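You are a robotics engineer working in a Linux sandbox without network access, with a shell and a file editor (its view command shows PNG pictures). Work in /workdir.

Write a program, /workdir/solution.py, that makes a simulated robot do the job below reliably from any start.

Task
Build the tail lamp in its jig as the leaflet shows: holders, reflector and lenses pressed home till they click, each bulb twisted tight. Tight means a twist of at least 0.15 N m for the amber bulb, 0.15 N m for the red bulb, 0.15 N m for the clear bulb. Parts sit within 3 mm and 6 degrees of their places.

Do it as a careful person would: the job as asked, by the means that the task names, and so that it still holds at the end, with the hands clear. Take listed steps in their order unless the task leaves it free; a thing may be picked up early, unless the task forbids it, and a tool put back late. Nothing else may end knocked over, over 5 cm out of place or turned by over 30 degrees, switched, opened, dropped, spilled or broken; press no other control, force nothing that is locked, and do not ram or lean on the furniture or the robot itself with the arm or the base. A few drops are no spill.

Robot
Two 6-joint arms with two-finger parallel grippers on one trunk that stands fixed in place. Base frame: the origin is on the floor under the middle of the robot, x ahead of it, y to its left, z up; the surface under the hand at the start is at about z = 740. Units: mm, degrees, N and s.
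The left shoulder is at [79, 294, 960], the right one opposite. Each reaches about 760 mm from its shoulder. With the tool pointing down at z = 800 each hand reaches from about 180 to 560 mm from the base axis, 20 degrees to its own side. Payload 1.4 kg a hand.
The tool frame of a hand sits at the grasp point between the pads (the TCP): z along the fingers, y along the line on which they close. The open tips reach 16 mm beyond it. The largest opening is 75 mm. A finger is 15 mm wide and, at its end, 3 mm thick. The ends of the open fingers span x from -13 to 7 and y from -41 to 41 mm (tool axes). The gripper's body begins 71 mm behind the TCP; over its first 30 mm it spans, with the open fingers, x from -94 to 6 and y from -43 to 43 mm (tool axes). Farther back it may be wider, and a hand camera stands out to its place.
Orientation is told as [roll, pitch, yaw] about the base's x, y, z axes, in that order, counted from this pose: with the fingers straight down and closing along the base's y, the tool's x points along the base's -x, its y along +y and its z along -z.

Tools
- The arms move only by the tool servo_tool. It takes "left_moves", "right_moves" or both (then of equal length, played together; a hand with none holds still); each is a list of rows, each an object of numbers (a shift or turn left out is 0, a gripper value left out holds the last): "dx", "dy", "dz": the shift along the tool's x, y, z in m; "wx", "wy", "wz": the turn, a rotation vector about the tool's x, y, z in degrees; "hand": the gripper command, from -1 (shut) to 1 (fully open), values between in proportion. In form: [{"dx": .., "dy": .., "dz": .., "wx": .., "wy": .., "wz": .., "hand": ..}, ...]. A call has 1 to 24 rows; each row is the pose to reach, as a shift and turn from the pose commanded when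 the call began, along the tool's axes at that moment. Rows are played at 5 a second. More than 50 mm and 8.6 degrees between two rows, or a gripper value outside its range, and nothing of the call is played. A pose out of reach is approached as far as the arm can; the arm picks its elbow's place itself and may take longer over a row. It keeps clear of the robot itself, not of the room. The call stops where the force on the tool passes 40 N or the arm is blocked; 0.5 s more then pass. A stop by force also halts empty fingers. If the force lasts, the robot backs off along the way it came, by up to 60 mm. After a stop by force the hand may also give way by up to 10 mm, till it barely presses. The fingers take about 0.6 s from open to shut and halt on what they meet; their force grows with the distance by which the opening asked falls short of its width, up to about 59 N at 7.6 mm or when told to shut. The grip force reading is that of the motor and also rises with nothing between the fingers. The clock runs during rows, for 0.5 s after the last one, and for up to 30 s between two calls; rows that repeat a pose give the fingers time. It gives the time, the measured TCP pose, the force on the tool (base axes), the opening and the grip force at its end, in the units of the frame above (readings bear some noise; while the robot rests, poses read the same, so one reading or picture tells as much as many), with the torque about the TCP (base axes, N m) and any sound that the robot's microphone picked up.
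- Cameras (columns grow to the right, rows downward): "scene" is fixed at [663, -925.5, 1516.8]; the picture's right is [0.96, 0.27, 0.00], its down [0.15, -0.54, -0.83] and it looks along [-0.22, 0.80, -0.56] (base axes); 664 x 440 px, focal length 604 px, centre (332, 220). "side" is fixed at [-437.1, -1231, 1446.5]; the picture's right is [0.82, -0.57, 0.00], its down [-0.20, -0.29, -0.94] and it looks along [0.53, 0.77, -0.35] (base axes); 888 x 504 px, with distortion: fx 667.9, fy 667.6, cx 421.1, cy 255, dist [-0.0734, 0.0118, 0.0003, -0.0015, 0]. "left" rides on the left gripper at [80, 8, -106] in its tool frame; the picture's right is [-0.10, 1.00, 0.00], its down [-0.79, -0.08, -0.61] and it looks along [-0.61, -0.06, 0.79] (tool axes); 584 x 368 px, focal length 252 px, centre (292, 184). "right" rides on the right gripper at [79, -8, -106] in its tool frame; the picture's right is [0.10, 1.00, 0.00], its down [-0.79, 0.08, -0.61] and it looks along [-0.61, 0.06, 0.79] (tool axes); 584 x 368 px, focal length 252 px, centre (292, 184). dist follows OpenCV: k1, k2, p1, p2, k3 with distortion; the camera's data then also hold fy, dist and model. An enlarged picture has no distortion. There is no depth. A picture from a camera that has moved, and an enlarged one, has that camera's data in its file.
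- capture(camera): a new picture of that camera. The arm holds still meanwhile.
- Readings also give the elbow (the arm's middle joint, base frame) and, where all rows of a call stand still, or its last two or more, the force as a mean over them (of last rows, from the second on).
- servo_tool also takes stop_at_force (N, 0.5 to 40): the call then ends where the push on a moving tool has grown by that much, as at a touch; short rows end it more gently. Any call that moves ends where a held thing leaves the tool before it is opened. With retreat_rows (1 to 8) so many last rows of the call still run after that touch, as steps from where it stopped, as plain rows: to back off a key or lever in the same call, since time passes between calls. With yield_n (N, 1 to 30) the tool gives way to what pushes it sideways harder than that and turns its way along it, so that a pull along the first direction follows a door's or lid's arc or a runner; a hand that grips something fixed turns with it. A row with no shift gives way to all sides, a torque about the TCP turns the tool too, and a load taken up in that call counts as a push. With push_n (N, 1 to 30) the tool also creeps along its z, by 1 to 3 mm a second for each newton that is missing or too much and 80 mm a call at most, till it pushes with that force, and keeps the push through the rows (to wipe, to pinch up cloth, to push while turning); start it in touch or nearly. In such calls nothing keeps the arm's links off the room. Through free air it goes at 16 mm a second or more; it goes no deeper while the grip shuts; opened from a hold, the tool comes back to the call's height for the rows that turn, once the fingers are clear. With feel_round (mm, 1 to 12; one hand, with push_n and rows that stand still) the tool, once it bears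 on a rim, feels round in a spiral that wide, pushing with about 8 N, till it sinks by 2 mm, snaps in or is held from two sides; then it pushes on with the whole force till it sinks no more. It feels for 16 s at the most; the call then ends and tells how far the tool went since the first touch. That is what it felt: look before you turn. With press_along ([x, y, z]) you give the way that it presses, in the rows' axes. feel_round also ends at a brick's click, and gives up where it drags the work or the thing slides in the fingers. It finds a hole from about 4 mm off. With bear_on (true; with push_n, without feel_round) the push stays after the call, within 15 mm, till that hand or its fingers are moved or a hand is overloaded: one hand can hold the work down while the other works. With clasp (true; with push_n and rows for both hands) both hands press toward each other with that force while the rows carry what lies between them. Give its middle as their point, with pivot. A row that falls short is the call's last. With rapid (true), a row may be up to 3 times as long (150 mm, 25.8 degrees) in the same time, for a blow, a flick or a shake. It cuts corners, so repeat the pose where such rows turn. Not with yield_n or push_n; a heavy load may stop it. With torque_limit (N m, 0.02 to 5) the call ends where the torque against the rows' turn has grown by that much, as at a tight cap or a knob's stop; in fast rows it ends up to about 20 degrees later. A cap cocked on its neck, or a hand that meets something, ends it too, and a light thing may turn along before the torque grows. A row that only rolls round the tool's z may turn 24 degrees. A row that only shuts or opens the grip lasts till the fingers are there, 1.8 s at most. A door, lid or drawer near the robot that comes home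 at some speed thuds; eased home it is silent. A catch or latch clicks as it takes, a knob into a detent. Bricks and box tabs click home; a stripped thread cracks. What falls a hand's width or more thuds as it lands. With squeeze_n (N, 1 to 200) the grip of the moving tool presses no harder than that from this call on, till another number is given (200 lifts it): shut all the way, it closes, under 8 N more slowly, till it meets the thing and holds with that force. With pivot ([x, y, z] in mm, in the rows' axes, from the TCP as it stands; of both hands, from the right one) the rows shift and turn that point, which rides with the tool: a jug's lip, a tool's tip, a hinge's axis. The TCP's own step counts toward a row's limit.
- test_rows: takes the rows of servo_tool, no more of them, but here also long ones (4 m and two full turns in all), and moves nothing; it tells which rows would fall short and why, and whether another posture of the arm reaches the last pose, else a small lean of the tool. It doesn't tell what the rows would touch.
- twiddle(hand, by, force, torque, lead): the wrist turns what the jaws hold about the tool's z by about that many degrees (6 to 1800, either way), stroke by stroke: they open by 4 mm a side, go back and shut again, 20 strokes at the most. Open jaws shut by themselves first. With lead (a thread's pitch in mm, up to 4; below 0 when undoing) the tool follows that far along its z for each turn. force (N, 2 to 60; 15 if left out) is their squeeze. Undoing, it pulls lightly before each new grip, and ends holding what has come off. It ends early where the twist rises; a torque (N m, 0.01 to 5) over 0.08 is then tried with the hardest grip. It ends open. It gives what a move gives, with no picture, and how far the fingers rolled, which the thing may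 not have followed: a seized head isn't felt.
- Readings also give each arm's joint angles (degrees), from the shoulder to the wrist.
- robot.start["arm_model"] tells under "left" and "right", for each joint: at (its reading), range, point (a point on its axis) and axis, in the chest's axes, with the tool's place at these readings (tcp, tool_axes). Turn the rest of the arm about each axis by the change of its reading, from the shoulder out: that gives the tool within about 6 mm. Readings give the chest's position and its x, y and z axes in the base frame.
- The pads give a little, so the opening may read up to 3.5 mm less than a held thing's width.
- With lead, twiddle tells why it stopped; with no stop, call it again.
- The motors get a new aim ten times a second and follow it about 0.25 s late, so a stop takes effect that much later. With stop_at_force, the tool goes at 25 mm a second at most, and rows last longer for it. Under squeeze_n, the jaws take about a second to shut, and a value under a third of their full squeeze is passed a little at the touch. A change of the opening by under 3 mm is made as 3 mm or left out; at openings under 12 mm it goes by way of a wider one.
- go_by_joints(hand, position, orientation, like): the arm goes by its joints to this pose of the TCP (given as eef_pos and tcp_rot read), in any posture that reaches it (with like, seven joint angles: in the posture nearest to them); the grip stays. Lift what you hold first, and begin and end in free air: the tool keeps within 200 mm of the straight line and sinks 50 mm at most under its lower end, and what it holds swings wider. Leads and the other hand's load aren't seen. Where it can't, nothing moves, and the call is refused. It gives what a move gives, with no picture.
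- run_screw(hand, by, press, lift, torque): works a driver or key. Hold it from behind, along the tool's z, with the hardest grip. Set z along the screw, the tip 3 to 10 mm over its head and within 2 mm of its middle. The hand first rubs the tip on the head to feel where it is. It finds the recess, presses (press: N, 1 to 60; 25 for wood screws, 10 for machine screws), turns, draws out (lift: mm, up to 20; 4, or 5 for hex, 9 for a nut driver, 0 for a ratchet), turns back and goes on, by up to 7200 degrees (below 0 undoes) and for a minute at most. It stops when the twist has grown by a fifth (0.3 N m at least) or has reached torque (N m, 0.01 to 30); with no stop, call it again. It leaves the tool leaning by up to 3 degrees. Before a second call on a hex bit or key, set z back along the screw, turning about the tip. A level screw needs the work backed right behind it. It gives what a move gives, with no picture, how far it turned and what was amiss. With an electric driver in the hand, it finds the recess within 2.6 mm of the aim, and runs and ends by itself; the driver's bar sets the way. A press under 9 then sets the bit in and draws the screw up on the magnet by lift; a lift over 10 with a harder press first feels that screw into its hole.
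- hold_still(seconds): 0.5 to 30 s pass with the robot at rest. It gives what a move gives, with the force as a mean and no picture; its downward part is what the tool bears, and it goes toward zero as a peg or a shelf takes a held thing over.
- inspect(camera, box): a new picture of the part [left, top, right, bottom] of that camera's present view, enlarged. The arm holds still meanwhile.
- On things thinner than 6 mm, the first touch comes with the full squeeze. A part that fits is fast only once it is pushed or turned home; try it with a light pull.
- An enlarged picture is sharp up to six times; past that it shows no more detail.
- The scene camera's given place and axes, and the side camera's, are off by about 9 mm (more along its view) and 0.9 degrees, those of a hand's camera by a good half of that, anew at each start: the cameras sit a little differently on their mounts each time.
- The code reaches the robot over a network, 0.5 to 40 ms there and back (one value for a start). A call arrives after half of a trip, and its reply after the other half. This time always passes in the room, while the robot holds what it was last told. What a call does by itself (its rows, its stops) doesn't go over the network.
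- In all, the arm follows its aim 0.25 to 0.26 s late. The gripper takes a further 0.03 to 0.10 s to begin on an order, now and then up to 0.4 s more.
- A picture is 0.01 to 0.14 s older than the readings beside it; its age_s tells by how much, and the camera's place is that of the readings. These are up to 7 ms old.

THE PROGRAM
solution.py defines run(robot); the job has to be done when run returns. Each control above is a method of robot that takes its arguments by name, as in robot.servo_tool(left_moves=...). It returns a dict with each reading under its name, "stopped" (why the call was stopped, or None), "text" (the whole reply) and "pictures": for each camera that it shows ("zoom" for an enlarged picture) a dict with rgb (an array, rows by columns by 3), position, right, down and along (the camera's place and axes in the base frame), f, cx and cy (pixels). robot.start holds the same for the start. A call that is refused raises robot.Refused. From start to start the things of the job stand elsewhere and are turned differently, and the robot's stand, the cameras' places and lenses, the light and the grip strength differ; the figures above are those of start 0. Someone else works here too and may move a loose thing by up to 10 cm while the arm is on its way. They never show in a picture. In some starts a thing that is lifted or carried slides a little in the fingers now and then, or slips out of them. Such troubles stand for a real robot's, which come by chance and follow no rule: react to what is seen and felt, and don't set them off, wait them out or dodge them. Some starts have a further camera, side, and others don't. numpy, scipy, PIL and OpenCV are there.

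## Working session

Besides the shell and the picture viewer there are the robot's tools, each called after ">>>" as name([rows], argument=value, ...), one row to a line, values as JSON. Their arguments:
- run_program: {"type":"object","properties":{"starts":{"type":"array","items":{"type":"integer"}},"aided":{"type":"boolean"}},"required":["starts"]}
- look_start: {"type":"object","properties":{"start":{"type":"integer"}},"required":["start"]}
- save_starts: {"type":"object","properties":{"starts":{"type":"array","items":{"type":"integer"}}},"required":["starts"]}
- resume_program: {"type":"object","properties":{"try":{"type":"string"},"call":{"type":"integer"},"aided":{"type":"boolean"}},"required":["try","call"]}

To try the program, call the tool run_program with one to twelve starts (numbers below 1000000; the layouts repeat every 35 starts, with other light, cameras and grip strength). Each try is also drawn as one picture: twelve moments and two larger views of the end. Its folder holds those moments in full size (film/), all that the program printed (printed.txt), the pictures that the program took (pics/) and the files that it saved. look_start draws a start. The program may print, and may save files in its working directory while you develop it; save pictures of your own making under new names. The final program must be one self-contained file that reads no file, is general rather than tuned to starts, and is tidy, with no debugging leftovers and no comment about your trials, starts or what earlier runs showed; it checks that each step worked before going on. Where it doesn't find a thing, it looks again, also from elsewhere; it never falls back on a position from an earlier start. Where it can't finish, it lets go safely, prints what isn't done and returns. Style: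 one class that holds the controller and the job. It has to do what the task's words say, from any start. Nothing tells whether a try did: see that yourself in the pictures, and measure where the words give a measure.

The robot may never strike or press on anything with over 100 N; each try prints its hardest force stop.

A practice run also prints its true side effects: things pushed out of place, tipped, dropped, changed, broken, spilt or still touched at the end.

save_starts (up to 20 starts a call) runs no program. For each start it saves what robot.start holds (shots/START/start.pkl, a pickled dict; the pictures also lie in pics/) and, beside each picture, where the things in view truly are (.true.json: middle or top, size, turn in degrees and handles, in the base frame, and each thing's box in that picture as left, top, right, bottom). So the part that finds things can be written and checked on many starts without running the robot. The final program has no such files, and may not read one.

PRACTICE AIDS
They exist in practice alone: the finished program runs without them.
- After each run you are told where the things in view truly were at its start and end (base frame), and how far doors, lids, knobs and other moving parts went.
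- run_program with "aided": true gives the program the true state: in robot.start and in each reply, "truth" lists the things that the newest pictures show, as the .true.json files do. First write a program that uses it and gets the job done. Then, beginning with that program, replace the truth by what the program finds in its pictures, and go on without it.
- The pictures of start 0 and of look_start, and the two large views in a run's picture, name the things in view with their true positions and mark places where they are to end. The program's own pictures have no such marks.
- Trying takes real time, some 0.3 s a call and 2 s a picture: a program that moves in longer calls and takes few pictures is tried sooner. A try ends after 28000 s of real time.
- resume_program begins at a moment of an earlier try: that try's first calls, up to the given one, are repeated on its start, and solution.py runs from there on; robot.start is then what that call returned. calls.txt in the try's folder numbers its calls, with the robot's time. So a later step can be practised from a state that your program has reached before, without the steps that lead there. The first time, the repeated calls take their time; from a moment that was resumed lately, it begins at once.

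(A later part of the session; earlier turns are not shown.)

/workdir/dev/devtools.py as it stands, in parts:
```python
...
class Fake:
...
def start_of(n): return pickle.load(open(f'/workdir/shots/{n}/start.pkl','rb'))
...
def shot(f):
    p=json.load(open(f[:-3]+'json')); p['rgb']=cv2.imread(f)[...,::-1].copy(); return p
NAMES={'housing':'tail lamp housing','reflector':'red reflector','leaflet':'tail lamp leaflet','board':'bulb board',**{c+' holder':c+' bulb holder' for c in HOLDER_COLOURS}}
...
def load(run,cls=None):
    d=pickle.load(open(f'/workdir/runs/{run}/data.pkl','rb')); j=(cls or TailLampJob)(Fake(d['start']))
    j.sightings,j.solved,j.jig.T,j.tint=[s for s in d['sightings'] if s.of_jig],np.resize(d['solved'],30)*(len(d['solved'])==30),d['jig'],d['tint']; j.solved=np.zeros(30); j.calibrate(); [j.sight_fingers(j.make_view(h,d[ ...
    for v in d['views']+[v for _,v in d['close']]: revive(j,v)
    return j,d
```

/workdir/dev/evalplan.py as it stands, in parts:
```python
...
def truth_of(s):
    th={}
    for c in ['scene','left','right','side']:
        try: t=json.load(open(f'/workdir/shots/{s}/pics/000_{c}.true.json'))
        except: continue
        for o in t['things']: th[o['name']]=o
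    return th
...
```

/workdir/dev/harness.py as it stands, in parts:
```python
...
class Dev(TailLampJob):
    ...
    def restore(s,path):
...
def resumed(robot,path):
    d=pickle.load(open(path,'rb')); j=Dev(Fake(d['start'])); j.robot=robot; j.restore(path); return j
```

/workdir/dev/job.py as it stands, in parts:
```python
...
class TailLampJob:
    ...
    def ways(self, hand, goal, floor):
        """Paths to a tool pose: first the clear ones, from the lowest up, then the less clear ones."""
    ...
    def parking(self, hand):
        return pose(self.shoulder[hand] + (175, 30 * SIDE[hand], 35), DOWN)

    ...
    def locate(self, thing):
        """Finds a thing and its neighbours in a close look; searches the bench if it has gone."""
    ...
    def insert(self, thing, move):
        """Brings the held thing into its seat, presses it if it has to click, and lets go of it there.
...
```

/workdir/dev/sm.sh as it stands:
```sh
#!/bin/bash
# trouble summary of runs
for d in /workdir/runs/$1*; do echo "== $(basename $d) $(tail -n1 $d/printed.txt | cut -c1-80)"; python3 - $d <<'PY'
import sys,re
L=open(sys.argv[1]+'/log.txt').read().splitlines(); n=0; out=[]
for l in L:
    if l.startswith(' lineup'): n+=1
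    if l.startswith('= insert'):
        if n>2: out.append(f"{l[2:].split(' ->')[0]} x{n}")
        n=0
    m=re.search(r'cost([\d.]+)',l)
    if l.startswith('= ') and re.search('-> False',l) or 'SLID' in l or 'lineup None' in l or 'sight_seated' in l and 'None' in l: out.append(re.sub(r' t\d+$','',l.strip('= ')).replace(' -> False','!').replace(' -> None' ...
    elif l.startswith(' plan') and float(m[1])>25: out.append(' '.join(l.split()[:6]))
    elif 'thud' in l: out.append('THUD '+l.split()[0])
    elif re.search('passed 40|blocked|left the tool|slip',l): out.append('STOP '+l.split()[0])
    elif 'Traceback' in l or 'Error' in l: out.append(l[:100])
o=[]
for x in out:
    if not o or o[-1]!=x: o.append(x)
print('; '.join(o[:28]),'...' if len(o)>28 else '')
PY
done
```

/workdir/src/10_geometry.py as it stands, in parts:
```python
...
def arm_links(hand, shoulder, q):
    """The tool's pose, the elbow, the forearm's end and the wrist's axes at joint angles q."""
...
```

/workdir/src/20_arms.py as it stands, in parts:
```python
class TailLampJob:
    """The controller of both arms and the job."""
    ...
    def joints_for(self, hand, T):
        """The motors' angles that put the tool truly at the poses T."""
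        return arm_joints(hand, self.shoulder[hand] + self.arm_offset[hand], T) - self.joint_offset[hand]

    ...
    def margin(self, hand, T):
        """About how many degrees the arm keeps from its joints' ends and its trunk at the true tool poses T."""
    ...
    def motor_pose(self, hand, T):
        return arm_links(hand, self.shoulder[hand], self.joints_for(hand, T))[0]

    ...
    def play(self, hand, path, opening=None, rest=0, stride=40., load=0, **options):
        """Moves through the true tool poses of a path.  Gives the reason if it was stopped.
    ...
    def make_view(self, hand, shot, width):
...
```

```bash
cd /workdir/dev; cat > /tmp/far.py <<'EOF'
import sys; sys.path.insert(0,'/workdir/dev')
from evalplan import *
rows=[]
for s in range(35):
    st=start_of(s); j=TailLampJob(Fake(st)); th=truth_of(s)
    for n,t in j.things.items():
        o=th.get(NAMES.get(n,n))
        if o and hasattr(t,'grasps'):
            c=np.array(o['centre']); d=min(norm((c-j.shoulder[h])[:2]) for h in SIDE)
            rows.append((d,s,n,c,o['yaw'],o['tilt'],j.shoulder['left']))
rows.sort(key=lambda r:-r[0])
for r in rows[:40]: print(round(r[0]),*r[1:])
print([round(np.percentile([r[0] for r in rows],p)) for p in (0,1,5,25,50,75,95,99)])
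EOF
python3 /tmp/far.py
```

```text
744 16 green holder [757. -39. 755.] -127.0 0 [ 60.  300.3 959.9]
673 13 red lens [732. 329. 768.] 60.0 0 [ 59.9 299.9 960. ]
657 24 red bulb [ 686. -102.  751.] -3.0 81 [ 60.  300.  960.1]
646 3 red lens [702. 230. 768.] 128.0 0 [ 60. 300. 960.]
645 28 housing [645. -29. 752.] 94.0 0 [ 60.1 300.  960. ]
644 32 red lens [645. -31. 768.] -158.0 0 [ 60.2 299.9 960. ]
642 23 green holder [662. -76. 755.] 58.0 0 [ 60.1 299.9 960.1]
637 1 yellow holder [648. -55. 755.] 31.0 0 [ 60.  299.9 960. ]
635 28 red lens [692. 239. 768.] -92.0 0 [ 60.1 300.  960. ]
618 33 clear lens [677. 328. 768.] 48.0 0 [ 60.  300.  960.1]
617 5 yellow holder [603.   6. 755.] -58.0 0 [ 60.2 299.9 960.1]
614 14 green holder [ 646. -118.  755.] 17.0 0 [ 60.  300.  959.9]
614 32 reflector [ 658. -162.  747.] 165.0 0 [ 60.2 299.9 960. ]
613 25 yellow holder [ 645. -117.  755.] -148.0 0 [ 59.8 299.9 960. ]
611 21 red bulb [618. -50. 751.] -58.0 81 [ 60. 300. 960.]
608 13 blue holder [ 648. -144.  755.] -26.0 0 [ 59.9 299.9 960. ]
605 25 blue holder [598. -23. 755.] -95.0 0 [ 59.8 299.9 960. ]
604 34 red bulb [587.  -4. 751.] 114.0 81 [ 60.2 299.9 960.1]
598 4 clear lens [615.  78. 768.] -88.0 0 [ 59.9 299.9 960.1]
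598 1 reflector [ 632. -127.  747.] -31.0 0 [ 60.  299.9 960. ]
596 4 amber lens [617. -87. 768.] -34.0 0 [ 59.9 299.9 960.1]
596 13 yellow holder [593. -34. 763.] 14.0 0 [ 59.9 299.9 960. ]
595 29 amber bulb [582. -14. 751.] -115.0 81 [ 60.1 300.  960.1]
591 32 amber lens [640. 186. 768.] -93.0 0 [ 60.2 299.9 960. ]
589 7 blue holder [608. -83. 755.] 143.0 0 [ 60.1 300.  960. ]
587 5 reflector [595. -57. 747.] 2.0 0 [ 60.2 299.9 960.1]
587 3 red bulb [ 631. -166.  751.] 61.0 81 [ 60. 300. 960.]
586 24 amber lens [615. 487. 768.] 15.0 0 [ 60.  300.  960.1]
585 29 reflector [ 628. -158.  747.] 58.0 0 [ 60.1 300.  960.1]
582 7 amber lens [605.  95. 768.] -90.0 0 [ 60.1 300.  960. ]
581 23 amber bulb [ 641. -277.  751.] 81.0 81 [ 60.1 299.9 960.1]
580 23 reflector [ 632. -204.  747.] -117.0 0 [ 60.1 299.9 960.1]
579 31 clear lens [638. 274. 768.] -111.0 0 [ 59.8 300.1 959.9]
578 14 clear bulb [587.  62. 751.] 126.0 81 [ 60.  300.  959.9]
577 25 amber lens [633. 235. 768.] -139.0 0 [ 59.8 299.9 960. ]
576 33 reflector [563. -20. 747.] -74.0 0 [ 60.  300.  960.1]
574 28 reflector [ 625. -403.  747.] -101.0 0 [ 60.1 300.  960. ]
574 21 green holder [ 629. -224.  755.] 106.0 0 [ 60. 300. 960.]
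573 19 red lens [631. 349. 768.] -67.0 0 [ 60.  300.2 960.1]
572 21 clear lens [615. 160. 768.] -91.0 0 [ 60. 300. 960.]
[164, 198, 230, 331, 414, 515, 597, 645]
```

```bash
cd /workdir; cp -r src src_bak2; grep -h "refit housing" runs/029_start[0456]/log.txt | awk '{print $3,$4,$5}' | tr '\n' ';' | cut -c1-1800; echo; grep -h "accept housing" runs/029_start*/log.txt runs/026*/log.txt | cut -c1-130
```

```text
q0.75 found0.88 col0.85;q0.70 found0.86 col0.82;q0.72 found0.85 col0.85;q0.70 found0.86 col0.82;q0.68 found0.85 col0.81;q0.60 found0.68 col0.89;q0.64 found0.79 col0.81;q0.55 found0.63 col0.87;q0.59 found0.74 col0.79;q0.55 found0.62 col0.88;q0.52 found0.60 col0.86;q0.63 found0.77 col0.83;q0.61 found0.82 col0.74;q0.66 found0.93 col0.71;q0.23 found0.42 col0.56;q0.77 found0.88 col0.88;q0.76 found0.83 col0.92;q0.75 found0.82 col0.92;q0.66 found0.81 col0.82;q0.61 found0.73 col0.84;q0.62 found0.73 col0.85;q0.58 found0.69 col0.85;q0.61 found0.76 col0.80;q0.59 found0.68 col0.86;q0.54 found0.64 col0.84;q0.48 found0.59 col0.82;q0.50 found0.59 col0.84;q0.56 found0.66 col0.85;q0.63 found0.84 col0.76;q0.72 found0.95 col0.76;q0.75 found0.86 col0.87;q0.73 found0.80 col0.90;q0.69 found0.81 col0.86;q0.66 found0.84 col0.79;q0.69 found0.76 col0.90;q0.60 found0.75 col0.79;q0.57 found0.75 col0.76;q0.57 found0.74 col0.77;q0.55 found0.72 col0.77;q0.49 found0.57 col0.86;q0.48 found0.58 col0.84;q0.59 found0.75 col0.79;q0.61 found0.81 col0.75;q0.65 found0.89 col0.73;q0.78 found0.87 col0.89;q0.80 found0.86 col0.93;q0.80 found0.86 col0.93;q0.74 found0.83 col0.89;q0.61 found0.73 col0.84;q0.65 found0.73 col0.89;q0.63 found0.72 col0.87;q0.63 found0.70 col0.89;q0.61 found0.69 col0.89;q0.56 found0.65 col0.86;q0.55 found0.64 col0.86;q0.62 found0.72 col0.86;q0.62 found0.81 col0.76;q0.75 found0.96 col0.78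;

 accept housing True q0.71 at[277.8 124.7 748.4] tilt1 err[-0.2  2.7 -3.6] ttilt0 #76
 accept housing True q0.72 at[275.6 125.5 753.2] tilt1 err[-2.4  3.5  1.2] ttilt0 #118
 accept housing True q0.72 at[280.5  53.  754.1] tilt2 err[-1.5 -1.   2.1] ttilt0 #76
 accept housing True q0.72 at[279.4  55.6 753.3] tilt1 err[-2.6  1.6  1.3] ttilt0 #98
 accept housing False q0.22 at[272.7  74.8 752.5] tilt0 err[-2.3  2.8  0.5] ttilt0 #652
 accept housing True q0.30 at[272.1  73.2 756. ] tilt1 err[-2.9  1.2  4. ] ttilt0 #653
 accept housing True q0.51 at[273.4  73.4 752.9] tilt1 err[-1.6  1.4  0.9] ttilt0 #656
 accept housing True q0.70 at[335.6  69.6 752. ] tilt1 err[-3.4  0.6 -0. ] ttilt0 #76
 accept housing True q0.72 at[333.5  71.4 752.6] tilt1 err[-5.5  2.4  0.6] ttilt0 #100
 accept housing True q0.67 at[365.1  -3.7 753.4] tilt1 err[ 0.1 -3.7  1.4] ttilt0 #76
 accept housing False q0.23 at[356.1 -74.8 750.4] tilt1 err[ -8.9 -74.8  -1.6] ttilt0 #98
 accept housing True q0.70 at[363.8   0.6 751.3] tilt1 err[-1.2  0.6 -0.7] ttilt0 #99
 accept housing True q0.66 at[362.6   2.1 752.6] tilt1 err[-2.4  2.1  0.6] ttilt0 #102
 accept housing True q0.74 at[388.4  95.5 752.8] tilt2 err[0.4 1.5 0.8] ttilt0 #108
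 accept housing False q0.20 at[379.6  22.  750.6] tilt1 err[ -8.4 -72.   -1.4] ttilt0 #111
 accept housing True q0.19 at[380.   22.2 749.8] tilt2 err[ -8.  -71.8  -2.2] ttilt0 #112
 accept housing True q0.71 at[386.7  92.9 753.2] tilt1 err[-1.3 -1.1  1.2] ttilt0 #115
 accept housing True q0.71 at[387.7  95.6 754.3] tilt0 err[-0.3  1.6  2.3] ttilt0 #118
 accept housing True q0.74 at[314.9  62.6 751.3] tilt2 err[ 0.9 -0.4 -0.7] ttilt0 #76
 accept housing True q0.75 at[312.1  65.5 752. ] tilt1 err[-1.9  2.5 -0. ] ttilt0 #101
 accept housing True q0.74 at[328.   52.8 752.9] tilt2 err[-2.   1.8  0.9] ttilt0 #76
 accept housing True q0.80 at[325.3  51.  753.1] tilt0 err[-4.7  0.   1.1] ttilt0 #99
 accept housing True q0.69 at[279.2 123.2 751.2] tilt1 err[ 1.2  1.2 -0.8] ttilt0 #76
 accept housing True q0.72 at[275.4 125.5 753. ] tilt1 err[-2.6  3.5  1. ] ttilt0 #120
 accept housing True q0.65 at[373.2 140.6 752.1] tilt0 err[ 0.2 -0.4  0.1] ttilt0 #76
 accept housing False q0.05 at[307.2 264.3 744.9] tilt16 err[-65.8 123.3  -7.1] ttilt0 #109
 accept housing True q0.71 at[371.5 143.1 751.6] tilt1 err[-1.5  2.1 -0.4] ttilt0 #110
 accept housing True q0.63 at[373.3 143.9 752.5] tilt0 err[0.3 2.9 0.5] ttilt0 #113
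```

```bash
cd /workdir; awk '/lineup .* bulb/{l=$0; getline; buf=l"\n"$0; n=0; on=1; next} on{buf=buf"\n"$0; if($0~/^= insert/){print buf; print ""; on=0}}' runs/029_start5/log.txt | cut -c1-170 | head -50; grep -h "plan .* bulb" runs/029*/log.txt | cut -c1-70 | uniq | awk '{print $2,$4,$5,$6,$7}' | tr '\n' ';'
```

```text
 lineup amber bulb est[ 0.5 -0.7 18.8] tilt1 err[-0.9  0.3 -0.4] ttilt1 #243
  #244 t282 l2 stop12 at[447.2 139.3 823. ] F[-0.1  0.7  0.8] M-0.02 w24.0 g27 
  #245 t284 l5 stop10 at[447.  139.2 806.3] F[-1.   2.6  2.5] M-0.02 w24.0 g27 stopped in row 5 (left hand): FORCE
  #246 t285 l2 stop10 at[447.3 138.8 805.2] F[-3.4  6.2  9. ] M-0.08 w24.0 g28 
  #247 t286 l2  at[447.9 138.7 807.1] F[0.2 1.9 0.1] M0.0 w24.0 g27 
  #248 t286 l1 sque200 at[447.3 139.3 806. ] F[ 0.   0.2 -0.8] M0.02 w36.1 g0 
  #249 t287 l2  at[450.5 138.4 851.6] F[-0.5  0.3 -0.3] M-0.03 w36.1 g0 
= insert amber bulb -> True #249 t287

 lineup red bulb est[ 0.1  0.1 18.6] tilt0 err[ 0.2  0.1 -1.6] ttilt2 #310
  #311 t368 l2 stop12 at[441.3  77.2 823.5] F[0.  0.3 0.6] M-0.01 w24.2 g28 
  #312 t369 l5 stop10 at[442.4  77.1 806.6] F[-2.9  0.6  6.4] M-0.01 w24.2 g27 
  #313 t370 l2  at[442.8  78.  808. ] F[ 1.7 -1.9 -2. ] M-0.02 w24.2 g28 
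  #314 t371 l1 sque200 at[441.2  77.8 807.2] F[-0.3  0.3 -1.1] M-0.01 w36.1 g0 
  #315 t372 l2  at[444.4  75.8 854.6] F[ 0.5 -0.1 -0.7] M0.02 w36.1 g0 
= insert red bulb -> True #315 t372

 lineup clear bulb est[ 1.3  0.8 18.7] tilt1 err[-0.9 -0.2 -1.6] ttilt1 #368
  #369 t443 r2 stop12 at[437.6  16.1 817.7] F[-0.4  0.1  1.2] M0.02 w24.0 g27 
  #370 t444 r5 stop10 at[437.8  15.5 799.8] F[-2.7 -0.9  3.8] M0.03 w24.0 g28 
  #371 t446 r1 sque200 at[437.6  16.2 800.8] F[-1.1  0.  -0.3] M0.04 w36.1 g0 
  #372 t447 r2  at[439.5  17.5 843.3] F[-0.2  0.3 -0.1] M-0.05 w36.1 g0 
= insert clear bulb -> True #372 t447

red left lean78 cost9.1 final=False;amber right lean84 cost15.6 final=False;amber right lean84 cost9.1 final=False;amber right lean-48 cost4.0 final=True;amber right lean-54 cost4.1 final=True;red left lean-54 cost4.1 final=True;red left lean-54 cost6.1 final=True;clear right lean-42 cost4.1 final=True;clear right lean-54 cost5.3 final=True;amber right lean-78 cost19.4 final=False;amber right lean84 cost10.8 final=False;amber left lean-54 cost4.1 final=True;amber left lean-54 cost4.0 final=True;red right lean60 cost42.0 final=False;red right lean60 cost12.4 final=False;red left lean-54 cost4.1 final=True;clear right lean96 cost9.9 final=False;clear right lean96 cost9.8 final=False;clear right lean-54 cost4.3 final=True;clear right lean-54 cost4.8 final=True;clear right lean0 cost0.0 final=True;clear right lean-84 cost13.6 final=False;clear right lean-54 cost37.9 final=True;clear left lean84 cost26.9 final=False;clear right lean84 cost22.1 final=False;clear right lean-96 cost13.9 final=False;clear right lean-90 cost42.0 final=False;clear right lean-84 cost19.5 final=False;clear right lean36 cost9.7 final=True;clear right lean42 cost41.4 final=True;clear right lean-42 cost4.4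 final=True;clear right lean42 cost41.8 final=True;clear right lean-84 cost13.1 final=False;clear right lean-54 cost38.0 final=True;clear left lean96 cost45.0 final=False;clear right lean78 cost33.5 final=False;clear right lean78 cost9.1 final=False;clear right lean78 cost9.1 final=False;clear left lean-60 cost6.3 final=True;clear right lean-84 cost9.1 final=False;clear right lean-54 cost5.9 final=True;clear left lean-60 cost10.4 final=True;clear right lean0 cost99.0 final=True;clear left lean96 cost48.7 final=False;clear left lean-84 cost74.1 final=False;clear left lean60 cost72.2 final=True;clear left lean-54 cost69.1 final=True;clear left lean-54 cost70.8 final=True;clear left lean66 cost13.0 final=False;clear right lean-42 cost39.3 final=True;clear right lean48 cost43.3 final=True;clear right lean90 cost44.0 final=False;clear left lean60 cost41.2 final=True;clear right lean72 cost9.2 final=False;clear right lean-60 cost6.1 final=True;amber right lean66 cost30.2 final=False;amber right lean66 cost26.5 final=False;amber right lean-48 cost4.1 final=True;amber right lean-54 cost4.1 final=True;red left lean6 cost99.1 final=True;red right lean96 cost46.9 final=False;red right lean96 cost9.3 final=False;red right lean96 cost9.5 final=False;red right lean96 cost9.7 final=False;red right lean96 cost9.8 final=False;red right lean96 cost10.2 final=False;red right lean96 cost10.6 final=False;red right lean96 cost10.9 final=False;red right lean96 cost11.1 final=False;red right lean96 cost11.2 final=False;red right lean96 cost11.9 final=False;red right lean96 cost12.2 final=False;red right lean96 cost12.8 final=False;red right lean96 cost13.0 final=False;red right lean96 cost13.8 final=False;red right lean-60 cost4.5 final=True;red right lean-54 cost5.9 final=True;clear right lean78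 cost9.1 final=False;clear left lean-48 cost3.8 final=True;clear left lean-54 cost4.0 final=True;amber right lean96 cost43.2 final=False;amber right lean-84 cost21.8 final=False;amber right lean-54 cost4.1 final=True;red right lean-78 cost43.1 final=False;red right lean-84 cost43.1 final=False;red right lean-54 cost4.1 final=True;clear right lean78 cost9.1 final=False;clear right lean48 cost7.8 final=True;amber left lean78 cost40.7 final=False;amber left lean66 cost24.7 final=False;amber left lean-54 cost4.1 final=True;amber left lean-54 cost17.7 final=True;red left lean96 cost13.6 final=False;red left lean96 cost13.8 final=False;red left lean-54 cost4.1 final=True;clear right lean-54 cost24.1 final=True;clear right lean-60 cost38.8 final=True;clear right lean78 cost9.5 final=False;clear right lean-78 cost9.2 final=False;amber right lean-60 cost4.4 final=True;amber right lean-60 cost5.4 final=True;red right lean78 cost19.7 final=False;red right lean66 cost15.5 final=False;red right lean-54 cost4.2 final=True;red right lean-54 cost4.1 final=True;clear right lean-54 cost4.1 final=True;
```

```bash
cd /workdir; dev/sm.sh 029 | cut -c1-900; grep -n "red bulb" runs/029_start4/log.txt | sed -n 2,24p | cut -c1-200
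```

```text
== 029_start0 The tail lamp is built.
plan green holder right lean-120 cost95.5; insert amber bulb x3 
== 029_start2 Not done: clear bulb, reflector, amber lens, red lens, clear lens
plan green holder right lean120 cost92.0; plan green holder left lean120 cost92.4; plan green holder right lean120 cost92.4; insert green holder x3; plan red bulb right lean60 cost42.0; insert clear bulb x3; sight_seated clear bulb! #487; tighten clear bulb! #487; install clear bulb! #487; plan clear bulb right lean-54 cost37.9; plan clear bulb left lean84 cost26.9; pick clear bulb! #521; plan clear bulb right lean-90 cost42.0; plan clear bulb right lean42 cost41.4; locate clear bulb! #544; install clear bulb! #544; plan clear bulb right lean42 cost41.8; plan clear bulb right lean-54 cost38.0; plan clear bulb left lean96 cost45.0; plan clear bulb right lean78 cost33.5; plan clear bulb right lean0 cost99.0; plan clear bulb left lean96 cost48.7; locate clear bulb! #638; install clear bulb! #638; sight_seated housing! #643; sight_seated housing! #646; sight_seated housing! #649; check_housi
== 029_start3 Not done: red lens, clear lens
plan blue holder right lean120 cost94.9; plan amber bulb right lean66 cost30.2; plan amber bulb right lean66 cost26.5; plan red bulb left lean6 cost99.1; plan red bulb right lean96 cost46.9; install red bulb! #481; insert reflector x4; plan red lens left lean-24 cost100.9; pick red lens! #786; plan red lens left lean-24 cost100.9; install red lens! #1021; plan red lens left lean-24 cost100.9; install red lens! #1364; plan red lens left lean-24 cost100.9; install red lens! #1716; plan red lens left lean-24 cost100.9; locate red lens! #2104; install red lens! #2104; sight_seated housing! #2107; plan red lens left lean-12 cost100.9; install red lens! #2468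 
== 029_start4 The tail lamp is built.
plan amber bulb right lean96 cost43.2; pick housing! #105; pick blue holder! #174; pick blue holder! #180; pick blue holder! #186; pick blue holder! #192; pick blue holder! #198; pick blue holder! #204; pick blue holder! #210; pick blue holder! #216; pick blue holder! #222; pick blue holder! #228; install blue holder! #228; plan yellow holder right lean-120 cost50.4; plan yellow holder right lean-120 cost36.3; plan yellow holder left lean-60 cost32.4; plan yellow holder left lean54 cost33.7; plan red bulb right lean-78 cost43.1; plan red bulb right lean-84 cost43.1; insert reflector x3; plan clear lens left lean-36 cost41.0; plan clear lens left lean-48 cost47.5; plan clear lens left lean-36 cost42.3; plan clear lens left lean-36 cost41.5; insert clear lens x4 
== 029_start5 The tail lamp is built.
plan amber bulb left lean78 cost40.7; insert yellow holder x4; plan clear bulb right lean-60 cost38.8 
== 029_start6 The tail lamp is built.
pick green holder! #130; insert reflector x3 
409: plan red bulb right lean-78 cost43.1 final=False to[362.9   0.2 760.6]
411: accept red bulb True q0.90 at[ 443.  -251.3  748.9] tilt83 err[-4.  -3.3 -2.1] ttilt81 #364
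413:= locate red bulb -> True #364 t415
414: plan red bulb right lean-84 cost43.1 final=False to[363.5  -0.3 760.4]
416: refit red bulb q0.82 found0.97 col0.84 n159 d[ 3.5 -0.4  2.1] rot[ 0.6 -0.4 -0.6] #367 true[447.0, -248.0, 751.0] tilt81 mine[ 446.5 -251.7  751. ]
421:= pick red bulb -> True #371 t426
424: refit red bulb q0.76 found0.93 col0.82 n122 d[ 0.6 -1.1 -1.5] rot[-0.7 -0.7  0.6] #375 true[371.0, -5.0, 810.0] tilt81 mine[370.3  -6.3 810.2]
430:= set_down red bulb -> None #380 t439
431: plan red bulb right lean-54 cost4.1 final=True to[490.2 -25.1 808.8]
433: accept red bulb True q0.83 at[371.   -7.4 749.1] tilt82 err[-1.  -0.4 -1.9] ttilt81 #383
434:= locate red bulb -> True #383 t444
435: plan red bulb right lean-54 cost4.1 final=True to[490.2 -25.1 808.8]
437: refit red bulb q0.87 found0.96 col0.90 n165 d[-2.3 -1.   1.2] rot[-1.5  0.5  0.2] #386 true[372.0, -7.0, 751.0] tilt81 mine[368.6  -8.4 750.3]
442:= pick red bulb -> True #390 t454
445: refit red bulb q0.58 found0.92 col0.63 n131 d[ 0.6  0.9 -0.8] rot[ 0.9  1.1 -0.2] #394 true[495.0, -23.0, 835.0] tilt3 mine[498.  -25.3 834.3]
447: lineup red bulb est[-2.8  3.1 38.7] tilt1 err[ 0.2  0.1 -1.5] ttilt3 #394
450: refit red bulb q0.66 found0.93 col0.71 n133 d[ 0.3  0.8 -0.8] rot[ 1.  -0.5  0.1] #397 true[499.0, -27.0, 816.0] tilt5 mine[501.1 -29.6 815.4]
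452: lineup red bulb est[ 1.5 -0.8 20.2] tilt2 err[ 0.4  0.2 -1. ] ttilt5 #397
457:= insert red bulb -> True #401 t469
458:= overhead red bulb -> ('right', -18, 90, np.float64(3.9)) #401 t469
461: refit red bulb q0.77 found0.98 col0.79 n123 d[-0.9 -1.9  0.4] rot[0.5 1.2 0.3] #404 true[498.0, -26.0, 793.0] tilt1 mine[497.2 -30.4 795.3]
462:= sight_seated red bulb -> [ 1.4 -0.7  0.4  0.5  1.2  0.1] #404 t475
472:= overhead red bulb -> ('right', -18, 90, np.float64(3.9)) #413 t488
```

```bash
cd /workdir; grep -n "red bulb" runs/029_start3/log.txt | sed -n 2,22p | cut -c1-200; awk '/plan red bulb right lean96 cost9.3/{on=1} on{print; n++} n>32{exit}' runs/029_start3/log.txt | cut -c1-200
```

```text
313: plan red bulb left lean6 cost99.1 final=True to[496.4  23.6 813.4]
318: accept red bulb False None  #299
319: accept red bulb False None  #300
320: plan red bulb left lean6 cost99.1 final=True to[496.4  23.6 813.4]
322: accept red bulb True q0.48 at[ 630.6 -170.3  751.8] tilt100 err[-0.4 -4.3  0.8] ttilt81 #303
323:= locate red bulb -> True #303 t371
324: plan red bulb right lean96 cost46.9 final=False to[365.1   8.8 760.6]
334: refit red bulb q0.36 found0.49 col0.73 n156 d[ 2.6  5.9 -2.1] rot[-1.1 -1.4 -0.9] #314 true[631.0, -166.0, 751.0] tilt81 mine[ 633.2 -164.4  749.7]
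342:= pick red bulb -> True #321 t386
359:= set_down red bulb -> None #337 t386
360: plan red bulb right lean96 cost9.3 final=False to[305.1 -36.2 760.6]
377:= set_down red bulb -> None #353 t386
378: plan red bulb right lean96 cost9.5 final=False to[362.5  81.6 760.6]
395:= set_down red bulb -> None #369 t386
396: plan red bulb right lean96 cost9.7 final=False to[299.9  21.9 760.6]
413:= set_down red bulb -> None #385 t386
414: plan red bulb right lean96 cost9.8 final=False to[304.8 105.3 760.6]
431:= set_down red bulb -> None #401 t386
432: plan red bulb right lean96 cost10.2 final=False to[305.1 -53.1 760.6]
449:= set_down red bulb -> None #417 t386
450: plan red bulb right lean96 cost10.6 final=False to[290.1  21.9 760.6]
 plan red bulb right lean96 cost9.3 final=False to[305.1 -36.2 760.6]
  test left hand would fall short: row 13, 14, 15, 16, 17 (row 13: joint 4 at its end (1 is at the shoulder); short by 17.0 mm 
  test left hand would fall short: row 13, 14, 15, 16, 17 (row 13: joint 4 at its end (1 is at the shoulder); short by 27.0 mm 
  test left hand would fall short: row 12, 13, 14, 15, 16, 17 (row 12: joint 4 at its end (1 is at the shoulder); short by 10.0
  test left hand would fall short: row 11, 12, 13, 14, 15, 16, 17 (row 11: joint 4 at its end (1 is at the shoulder); short by 
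  test left hand would fall short: row 7, 8, 9, 10, 11, 12, 13, 14, 15, 16, 17 (row 7: joint 4 at its end (1 is at the shoulder
  test left hand would fall short: row 14, 15, 16 (row 14: joint 4 at its end (1 is at the shoulder); short by 22.0 mm and 6.0 
  test left hand would fall short: row 14, 15, 16 (row 14: joint 4 at its end (1 is at the shoulder); short by 22.0 mm and 6.0 
  test left hand would fall short: row 14, 15, 16 (row 14: joint 4 at its end (1 is at the shoulder); short by 22.0 mm and 6.0 
  test right hand would fall short: row 4, 5, 6, 7, 8, 9, 10, 11, 12, 13, 14, 15, 16 (row 4: the arm would meet the other arm; 
  test right hand would fall short: row 4, 5, 6, 7, 8, 9, 10, 11, 12, 13, 14, 15, 16 (row 4: the arm would meet the other arm; 
  test right hand would fall short: row 4, 5, 6, 7, 8, 9, 10, 11, 12, 13, 14, 15, 16 (row 4: the arm would meet the other arm; 
  test right hand would fall short: row 1, 2, 3, 4, 5, 6, 7, 8, 9, 10, 11, 12, 13, 14, 15, 16 (row 1: the arm would meet the ot
  test right hand would fall short: row 1, 2, 3, 4, 5, 6, 7, 8, 9, 10, 11, 12, 13, 14, 15, 16 (row 1: the arm would meet the ot
  test right hand would fall short: row 1, 2, 3, 4, 5, 6, 7, 8, 9, 10, 11, 12, 13, 14, 15, 16 (row 1: the arm would meet the ot
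  test right hand would fall short: row 1, 2, 3, 4, 5, 6, 7, 8, 9, 10, 11, 12, 13, 14, 15, 16 (row 1: the arm would meet the ot
  test right hand would fall short: row 1, 2, 3, 4, 5, 6, 7, 8, 9, 10, 11, 12, 13, 14, 15, 16 (row 1: the arm would meet the ot
= set_down red bulb -> None #353 t386
 plan red bulb right lean96 cost9.5 final=False to[362.5  81.6 760.6]
  test left hand would fall short: row 13, 14, 15, 16, 17 (row 13: joint 4 at its end (1 is at the shoulder); short by 17.0 mm 
  test left hand would fall short: row 13, 14, 15, 16, 17 (row 13: joint 4 at its end (1 is at the shoulder); short by 27.0 mm 
  test left hand would fall short: row 12, 13, 14, 15, 16, 17 (row 12: joint 4 at its end (1 is at the shoulder); short by 10.0
  test left hand would fall short: row 11, 12, 13, 14, 15, 16, 17 (row 11: joint 4 at its end (1 is at the shoulder); short by 
  test left hand would fall short: row 7, 8, 9, 10, 11, 12, 13, 14, 15, 16, 17 (row 7: joint 4 at its end (1 is at the shoulder
  test left hand would fall short: row 14, 15, 16 (row 14: joint 4 at its end (1 is at the shoulder); short by 22.0 mm and 6.0 
  test left hand would fall short: row 14, 15, 16 (row 14: joint 4 at its end (1 is at the shoulder); short by 22.0 mm and 6.0 
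  test left hand would fall short: row 14, 15, 16 (row 14: joint 4 at its end (1 is at the shoulder); short by 22.0 mm and 6.0 
  test right hand would fall short: row 7, 8, 9, 10, 11, 12, 13, 14, 15, 16 (row 7: the arm would meet the other arm; short by 
  test right hand would fall short: row 7, 8, 9, 10, 11, 12, 13, 14, 15, 16 (row 7: the arm would meet the other arm; short by 
  test right hand would fall short: row 1, 2, 3, 4, 5, 6, 7, 8, 9, 10, 11, 12, 13, 14, 15 (row 1: the arm would meet the other 
  test right hand would fall short: row 1, 2, 3, 4, 5, 6, 7, 8, 9, 10, 11, 12, 13, 14, 15 (row 1: the arm would meet the other 
  test right hand would fall short: row 1, 2, 3, 4, 5, 6, 7, 8, 9, 10, 11, 12, 13, 14, 15 (row 1: the arm would meet the other 
  test right hand would fall short: row 1, 2, 3, 4, 5, 6, 7, 8, 9, 10, 11, 12, 13, 14, 15 (row 1: the arm would meet the other 
```

```bash
cd /workdir; sed -n 313,323p runs/029_start3/log.txt | cut -c1-330; sed -n 325,334p runs/029_start3/log.txt | cut -c1-330; ls runs/029_start3/st; cat > /tmp/p.py <<'EOF'
import sys,os; sys.path.insert(0,'/workdir/dev'); os.chdir('/tmp')
from harness import *
import glob
for r in sorted(glob.glob('/workdir/runs/029*')):
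    f=sorted(glob.glob(r+'/st/*.pkl'))[0]; d=pickle.load(open(f,'rb')); j=Dev(Fake(d['start'])); j.restore(f)
    for h in SIDE: print(r[-6:],h,j.joint_offset[h],j.joints_for(h,j.parking(h)),j.margin(h,j.parking(h)))
print(d['start']['arm_model']['left']['range'])
EOF
python3 /tmp/p.py
```

```text
 plan red bulb left lean6 cost99.1 final=True to[496.4  23.6 813.4]
  #292 t358 r15  at[ 236.4 -328.4  993.6] F[0.2 1.  0.7] M0.01 w74.9 g0 
  #294 t363 l23  at[457.9 -12.  823.9] F[-1.6  1.4  0.3] M0.0 w74.9 g0 left hand out of reach, approached as far as the arm can: row 20 (row 20: the arm can't take that pose from this posture; short by 10.0 mm and 1.0 deg
  #296 t364 l16  at[440.5   0.6 934.4] F[ 2.1 -1.9 -0.2] M0.0 w74.9 g0 left hand out of reach, approached as far as the arm can: row 4 (row 4: joint 4 at its end (1 is at the shoulder); short by 10.0 mm and 0.0 degrees)
  #298 t367 l11  at[482.9 -35.8 796.8] F[ 0.4 -1.  -0.5] M-0.02 w74.9 g0 
 accept red bulb False None  #299
 accept red bulb False None  #300
 plan red bulb left lean6 cost99.1 final=True to[496.4  23.6 813.4]
  #302 t371 l15  at[459.7 -10.2 792.1] F[-0.6  0.8 -0.2] M0.04 w74.9 g0 
 accept red bulb True q0.48 at[ 630.6 -170.3  751.8] tilt100 err[-0.4 -4.3  0.8] ttilt81 #303
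= locate red bulb -> True #303 t371
  test left hand would fall short: row 13, 14, 15, 16, 17 (row 13: joint 4 at its end (1 is at the shoulder); short by 17.0 mm 
  test left hand would fall short: row 13, 14, 15, 16, 17 (row 13: joint 4 at its end (1 is at the shoulder); short by 27.0 mm 
  test left hand would fall short: row 12, 13, 14, 15, 16, 17 (row 12: joint 4 at its end (1 is at the shoulder); short by 10.0
  test left hand would fall short: row 11, 12, 13, 14, 15, 16, 17 (row 11: joint 4 at its end (1 is at the shoulder); short by 
  test left hand would fall short: row 7, 8, 9, 10, 11, 12, 13, 14, 15, 16, 17 (row 7: joint 4 at its end (1 is at the shoulder
  test left hand would fall short: row 14, 15, 16 (row 14: joint 4 at its end (1 is at the shoulder); short by 22.0 mm and 6.0 
  test left hand would fall short: row 14, 15, 16 (row 14: joint 4 at its end (1 is at the shoulder); short by 22.0 mm and 6.0 
  test left hand would fall short: row 14, 15, 16 (row 14: joint 4 at its end (1 is at the shoulder); short by 22.0 mm and 6.0 
  #313 t377 r22  at[ 637.6 -179.9  815.9] F[0.4 0.6 1.5] M-0.06 w74.9 g0 
 refit red bulb q0.36 found0.49 col0.73 n156 d[ 2.6  5.9 -2.1] rot[-1.1 -1.4 -0.9] #314 true[631.0, -166.0, 751.0] tilt81 mine[ 633.2 -164.4  749.7]
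1024.pkl
123.pkl
1367.pkl
153.pkl
1719.pkl
191.pkl
2110.pkl
222.pkl
290.pkl
547.pkl
605.pkl
671.pkl
725.pkl
758.pkl
76.pkl
start0 left [ 0.1 -0.4  0.8 -1.8  0.4 -6.2] [ -8.5 -10.  109.6  81.8  89.6  -2.2] 6.244179754666149
start0 right [ 0.3  1.1 -0.3 -0.3  1.7 -3.3] [ -8.9 -11.6 112.   79.2  88.3  -5.3] 8.78459687365536
start2 left [ 0.2  0.6  0.6 -2.3  0.7  1. ] [ -7.4 -10.8 111.2  80.7  89.3  -8.2] 7.318231905576255
start2 right [ 0.2  1.  -0.6  2.9  0.8 -1.4] [ -8.5 -14.2 113.2  77.7  89.2  -6.9] 10.273553949285343
start3 left [-0.3  1.  -1.   3.8 -0.9  3.2] [ -5.8 -14.6 114.2  76.7  90.9  -9.4] 11.318372764880237
start3 right [-0.4  1.6 -1.3  4.7 -0.7 -6.4] [ -8.2 -15.8 114.7  76.   90.7  -2.1] 11.975054836462022
start4 left [-0.2  1.3 -1.9  1.4  1.4 -2.1] [ -8.5 -11.6 112.1  78.7  88.6  -6.6] 9.327902949777169
start4 right [ 0.   0.5 -0.8 -1.5  1.6  2.8] [ -7.3  -9.2 110.1  80.9  88.4 -10.1] 7.1040205331823785
start5 left [ 0.  -0.1  0.9  0.7 -0.3 -0.1] [ -7.4 -12.6 111.3  79.9  90.3  -7.3] 8.146055524999142
start5 right [-0.2  1.  -1.5 -0.8  0.8 -2.1] [ -8.   -9.8 110.4  80.6  89.2  -6.1] 7.370331865110103
start6 left [-0.3  1.1 -2.1 -0.5  1.1  3.3] [ -7.   -9.3 110.3  80.6  88.9 -10.5] 7.441714204737082
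start6 right [-0.2  0.9 -2.1  2.2  0.8  2. ] [ -7.3 -11.5 111.7  78.7  89.2  -9.5] 9.271567220120033
[[-148.0, 173.0], [-88.0, 118.0], [0.0, 0.0], [2.0, 175.0], [-88.0, 88.0], [2.0, 178.0], [-118.0, 118.0]]
```

```bash
cd /workdir; grep -c "inspect\|capture" <(sed -n 1,303p runs/029_start3/calls.txt); ls runs/029_start3/pics | sed -n 1,400p | grep -n png | awk -F: '{print $2}' | tr '\n' ' ' | cut -c1-1500; sed -n 290,304p runs/029_start3/calls.txt
```

```text
56
000_left.png 000_right.png 000_scene.png 000_side.png 005_left.png 009_left.png 018_left.png 021_left.png 025_left.png 029_left.png 032_left.png 036_left.png 039_left.png 043_left.png 049_right.png 052_right.png 061_right.png 065_right.png 068_right.png 072_right.png 075_right.png 079_right.png 083_right.png 086_right.png 090_zoom.png 094_zoom.png 1020_zoom.png 103_zoom.png 1045_zoom.png 1070_zoom.png 1073_zoom.png 1076_zoom.png 1077_left.png 1102_zoom.png 1103_left.png 1112_left.png 1115_left.png 1124_left.png 1127_left.png 1139_zoom.png 115_zoom.png 1164_zoom.png 1189_zoom.png 119_left.png 1214_zoom.png 1239_zoom.png 1264_zoom.png 1289_zoom.png 129_left.png 1314_zoom.png 1339_zoom.png 133_left.png 1364_zoom.png 1389_zoom.png 1414_zoom.png 1417_zoom.png 1420_zoom.png 1421_left.png 1427_zoom.png 1428_left.png 1437_left.png 143_zoom.png 1446_left.png 1455_left.png 1459_left.png 1464_right.png 1467_right.png 146_zoom.png 1476_right.png 1479_right.png 1492_zoom.png 1517_zoom.png 151_zoom.png 1542_zoom.png 1567_zoom.png 1592_zoom.png 160_zoom.png 1617_zoom.png 163_zoom.png 1642_zoom.png 1667_zoom.png 1692_zoom.png 1717_zoom.png 1742_zoom.png 1767_zoom.png 1770_zoom.png 177_zoom.png 1798_zoom.png 1799_left.png 180_zoom.png 1824_zoom.png 1849_zoom.png 1864_zoom.png 186_zoom.png 1871_zoom.png 1872_left.png 1897_zoom.png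 1898_left.png 1901_left.png 1904_left.png 1913_left.png 1916_left.png 191_zoom.png 1927_zoom.png 1961_zoom.png 1976_zoom.png 1980_zoom.png 1981_left.png 1985_zoom.pn
290 353.3 s inspect
291 354.4 s test_rows
292 357.9 s servo_tool
293 358.0 s test_rows
294 362.8 s servo_tool
295 362.9 s test_rows
296 364.2 s servo_tool
297 364.3 s test_rows
298 367.0 s servo_tool
299 367.0 s inspect
300 367.1 s capture
301 367.8 s test_rows
302 371.3 s servo_tool
303 371.3 s inspect
304 372.2 s test_rows
```

```bash
cd /workdir; ls runs/029_start3/pics | grep "^30\|^29" | tr '\n' ' '; cat > /tmp/p.py <<'EOF'
import sys,os; sys.path.insert(0,'/workdir/dev'); os.chdir('/tmp')
from harness import *
import glob
r='/workdir/runs/029_start3'
f=r+'/st/290.pkl'; d=pickle.load(open(f,'rb')); j=Dev(Fake(d['start'])); j.restore(f)
for g in sorted(glob.glob(r+'/pics/30?_*.png')):
    v=j.make_view('left',shot(g),75); print(g,v.joints)
j.wanted['left']=arm_links('left',j.shoulder['left'],v.joints)[0]
for k,p in enumerate(islice(j.ways('left',j.parking('left'),LENS_TOP-10),2)):
    print(k); print(j.joints_for('left',np.array(p)))
EOF
python3 /tmp/p.py
```

```text
293_zoom.json 293_zoom.png 304_zoom.json 304_zoom.png /workdir/runs/029_start3/pics/304_zoom.png [24.8 51.3 58.8 67.4 96.7 95.6]
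0
[[ 22.8  46.9  62.5  68.   96.3  88.6]
 [ 20.7  42.5  66.2  68.6  95.9  81.6]
 [ 18.7  38.1  69.9  69.2  95.5  74.6]
 [ 16.6  33.7  73.6  69.9  95.1  67.6]
 [ 14.6  29.4  77.3  70.5  94.7  60.6]
 [ 12.6  25.   81.   71.1  94.4  53.6]
 [ 10.5  20.6  84.7  71.7  94.   46.6]
 [  8.5  16.2  88.4  72.3  93.6  39.6]
 [  6.4  11.8  92.1  73.   93.2  32.6]
 [  4.4   7.4  95.8  73.6  92.8  25.6]
 [  2.3   3.   99.4  74.2  92.4  18.6]
 [  0.3  -1.4 103.1  74.8  92.   11.6]
 [ -1.8  -5.8 106.8  75.4  91.7   4.6]
 [ -3.8 -10.2 110.5  76.1  91.3  -2.4]
 [ -5.8 -14.6 114.2  76.7  90.9  -9.4]]
1
[[ 22.8  46.9  62.5  68.   96.3  88.6]
 [ 20.7  42.5  66.2  68.6  95.9  81.6]
 [ 18.7  38.1  69.9  69.2  95.5  74.6]
 [ 16.6  33.7  73.6  69.9  95.1  67.6]
 [ 14.6  29.4  77.3  70.5  94.7  60.6]
 [ 12.6  25.   81.   71.1  94.4  53.6]
 [ 10.5  20.6  84.7  71.7  94.   46.6]
 [  8.5  16.2  88.4  72.3  93.6  39.6]
 [  6.4  11.8  92.1  73.   93.2  32.6]
 [  4.4   7.4  95.8  73.6  92.8  25.6]
 [  2.3   3.   99.4  74.2  92.4  18.6]
 [  0.3  -1.4 103.1  74.8  92.   11.6]
 [ -1.8  -5.8 106.8  75.4  91.7   4.6]
 [ -3.8 -10.2 110.5  76.1  91.3  -2.4]
 [ -5.8 -14.6 114.2  76.7  90.9  -9.4]]
```

```bash
cd /workdir; cat dev/res.py; cat > solution.py <<'EOF'
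import sys
sys.path.insert(0,'/workdir/dev')
from harness import *
def run(robot):
    j=resumed(robot,'/workdir/runs/029_start3/st/290.pkl')
    t=j.things['red bulb']
    orig=j.call
    def call(name,**kw):
        r=orig(name,**kw)
        if name=='servo_tool' and 'left_moves' in kw: print(len(kw['left_moves']),r['left_joint angles'],j.joints_for('left',j.aim('left')), [l[:400] for l in r['text'].splitlines() if 'reach' in l])
        return r
    j.call=call
    j.locate(t)
    print('joints',j.reading['left_joint angles'], j.joints_for('left',j.aim('left')))
    p=next(j.ways('left',j.parking('left'),47))
    print(j.joints_for('left',np.array(p))[[0,-1]],len(p))
    poses=j.motor_pose('left',np.array(p))
    print(robot.test_rows(left_moves=j.rows('left',poses))['text'])
    print(j.play('left',p[:8]))
    print(robot.test_rows(left_moves=j.rows('left',poses[8:]))['text'])
    print(j.play('left',p[8:]))
EOF
```

```text
import sys
sys.path.insert(0,'/workdir/dev')
from harness import *
def run(robot):
    j=resumed(robot,'/workdir/runs/RUN/st/CALL.pkl'); Dev.survey=lambda s:True; j.run()
```

>>> resume_program(try="029_start3", call=290, aided=true)

```text
start 3: the program ran to its end; ended at 376 s after 17 calls; force stops 0; side effects: none; picture: runs/030_start3/film.png
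truly, at the start (base frame, mm): tail lamp housing middle [339.0, 69.0, 752.0], turned 99.0 degrees; green bulb holder middle [273.0, -183.0, 755.0], turned 47.0 degrees; blue bulb holder middle [486.0, -95.0, 763.0], turned -174.0 degrees; yellow bulb holder middle [307.0, -372.0, 755.0], turned -9.0 degrees; amber bulb middle [619.0, -266.0, 751.0], turned -56.0 degrees; red bulb middle [631.0, -166.0, 751.0], turned 61.0 degrees; clear bulb middle [472.0, -195.0, 751.0], turned -104.0 degrees; red reflector middle [343.0, -143.0, 747.0], turned -104.0 degrees; amber lens middle [606.0, 173.0, 768.0], turned 12.0 degrees; red lens middle [702.0, 230.0, 768.0], turned 128.0 degrees; clear lens middle [411.0, 293.0, 768.0], turned 43.0 degrees; orange lead middle [327.0, -555.0, 743.0]; white lead middle [416.0, -555.0, 743.0]; orange plug middle [306.0, -653.0, 747.0], turned -180.0 degrees; orange plug middle [348.0, -653.0, 747.0], turned -180.0 degrees; bulb board middle [447.0, -313.0, 751.0], turned -78.0 degrees
truly, at the end (base frame, mm): tail lamp housing middle [499.0, 0.0, 760.0], turned -90.0 degrees; green bulb holder middle [499.0, 86.0, 769.0], turned 72.0 degrees; blue bulb holder middle [499.0, 24.0, 769.0], turned -39.0 degrees; yellow bulb holder middle [499.0, -38.0, 769.0], turned -21.0 degrees; amber bulb middle [499.0, 86.0, 792.0], turned 62.0 degrees; red bulb middle [631.0, -166.0, 751.0], turned 61.0 degrees; clear bulb middle [472.0, -195.0, 751.0], turned -104.0 degrees; red reflector middle [343.0, -143.0, 747.0], turned -104.0 degrees; amber lens middle [606.0, 173.0, 768.0], turned 12.0 degrees; red lens middle [702.0, 230.0, 768.0], turned 128.0 degrees; clear lens middle [411.0, 293.0, 768.0], turned 43.0 degrees; bulb board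 middle [447.0, -313.0, 751.0], turned -78.0 degrees; orange lead middle [327.0, -555.0, 743.0]; white lead middle [416.0, -555.0, 743.0]; orange plug middle [306.0, -653.0, 747.0], turned -180.0 degrees; orange plug middle [348.0, -653.0, 747.0], turned -180.0 degrees
23 [39.7, 75.0, 0.0, 19.2, 77.3, 90.8, -1.2] [40.4 80.3 14.8 76.2 91.  -2. ] ["left hand out of reach, approached as far as the arm can: row 20 (row 20: the arm can't take that pose from this posture; short by 10.0 mm and 1.0 degrees)"]
16 [39.9, 57.7, 0.0, 27.1, 81.8, 91.0, -1.2] [40.4 80.3 14.8 76.2 91.  -2. ] ['left hand out of reach, approached as far as the arm can: row 4 (row 4: joint 4 at its end (1 is at the shoulder); short by 10.0 mm and 0.0 degrees)']
11 [40.2, 67.6, 0.0, 40.1, 54.2, 91.7, -1.3] [40.5 79.7 14.8 61.9 91.3 -2. ] []
15 [46.1, 79.8, 0.0, 18.8, 79.2, 98.7, -56.2] [ 46.1  81.9  14.8  85.7  98.9 -55.9] []
joints [46.1, 79.8, 0.0, 18.8, 79.2, 98.7, -56.2] [ 46.1  79.7  19.1  79.   98.7 -56.1]
[[ 47.1  51.6  67.8  58.6  98.7 -55.1]
 [ -5.8 -14.6 114.2  76.7  90.9  -9.4]] 17
left hand would fall short: row 13, 14, 15, 16, 17 (row 13: joint 4 at its end (1 is at the shoulder); short by 25.0 mm and 6.0 degrees; another posture of the arm reaches the last pose)
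9 [23.8, 17.5, 0.0, 83.8, 79.5, 97.1, -33.4] [ 23.1  14.9  91.   71.3  95.  -33.1] []
None
left hand would fall short: row 5, 6, 7, 8, 9 (row 5: joint 4 at its end (1 is at the shoulder); short by 19.0 mm and 4.0 degrees; another posture of the arm reaches the last pose)
10 [11.7, -2.5, 0.0, 95.2, 87.6, 95.8, -18.6] [ -5.8 -14.6 114.2  76.7  90.9  -9.4] ['left hand out of reach, approached as far as the arm can: row 5 (row 5: joint 4 at its end (1 is at the shoulder); short by 29.0 mm and 7.0 degrees)']
out of reach
```

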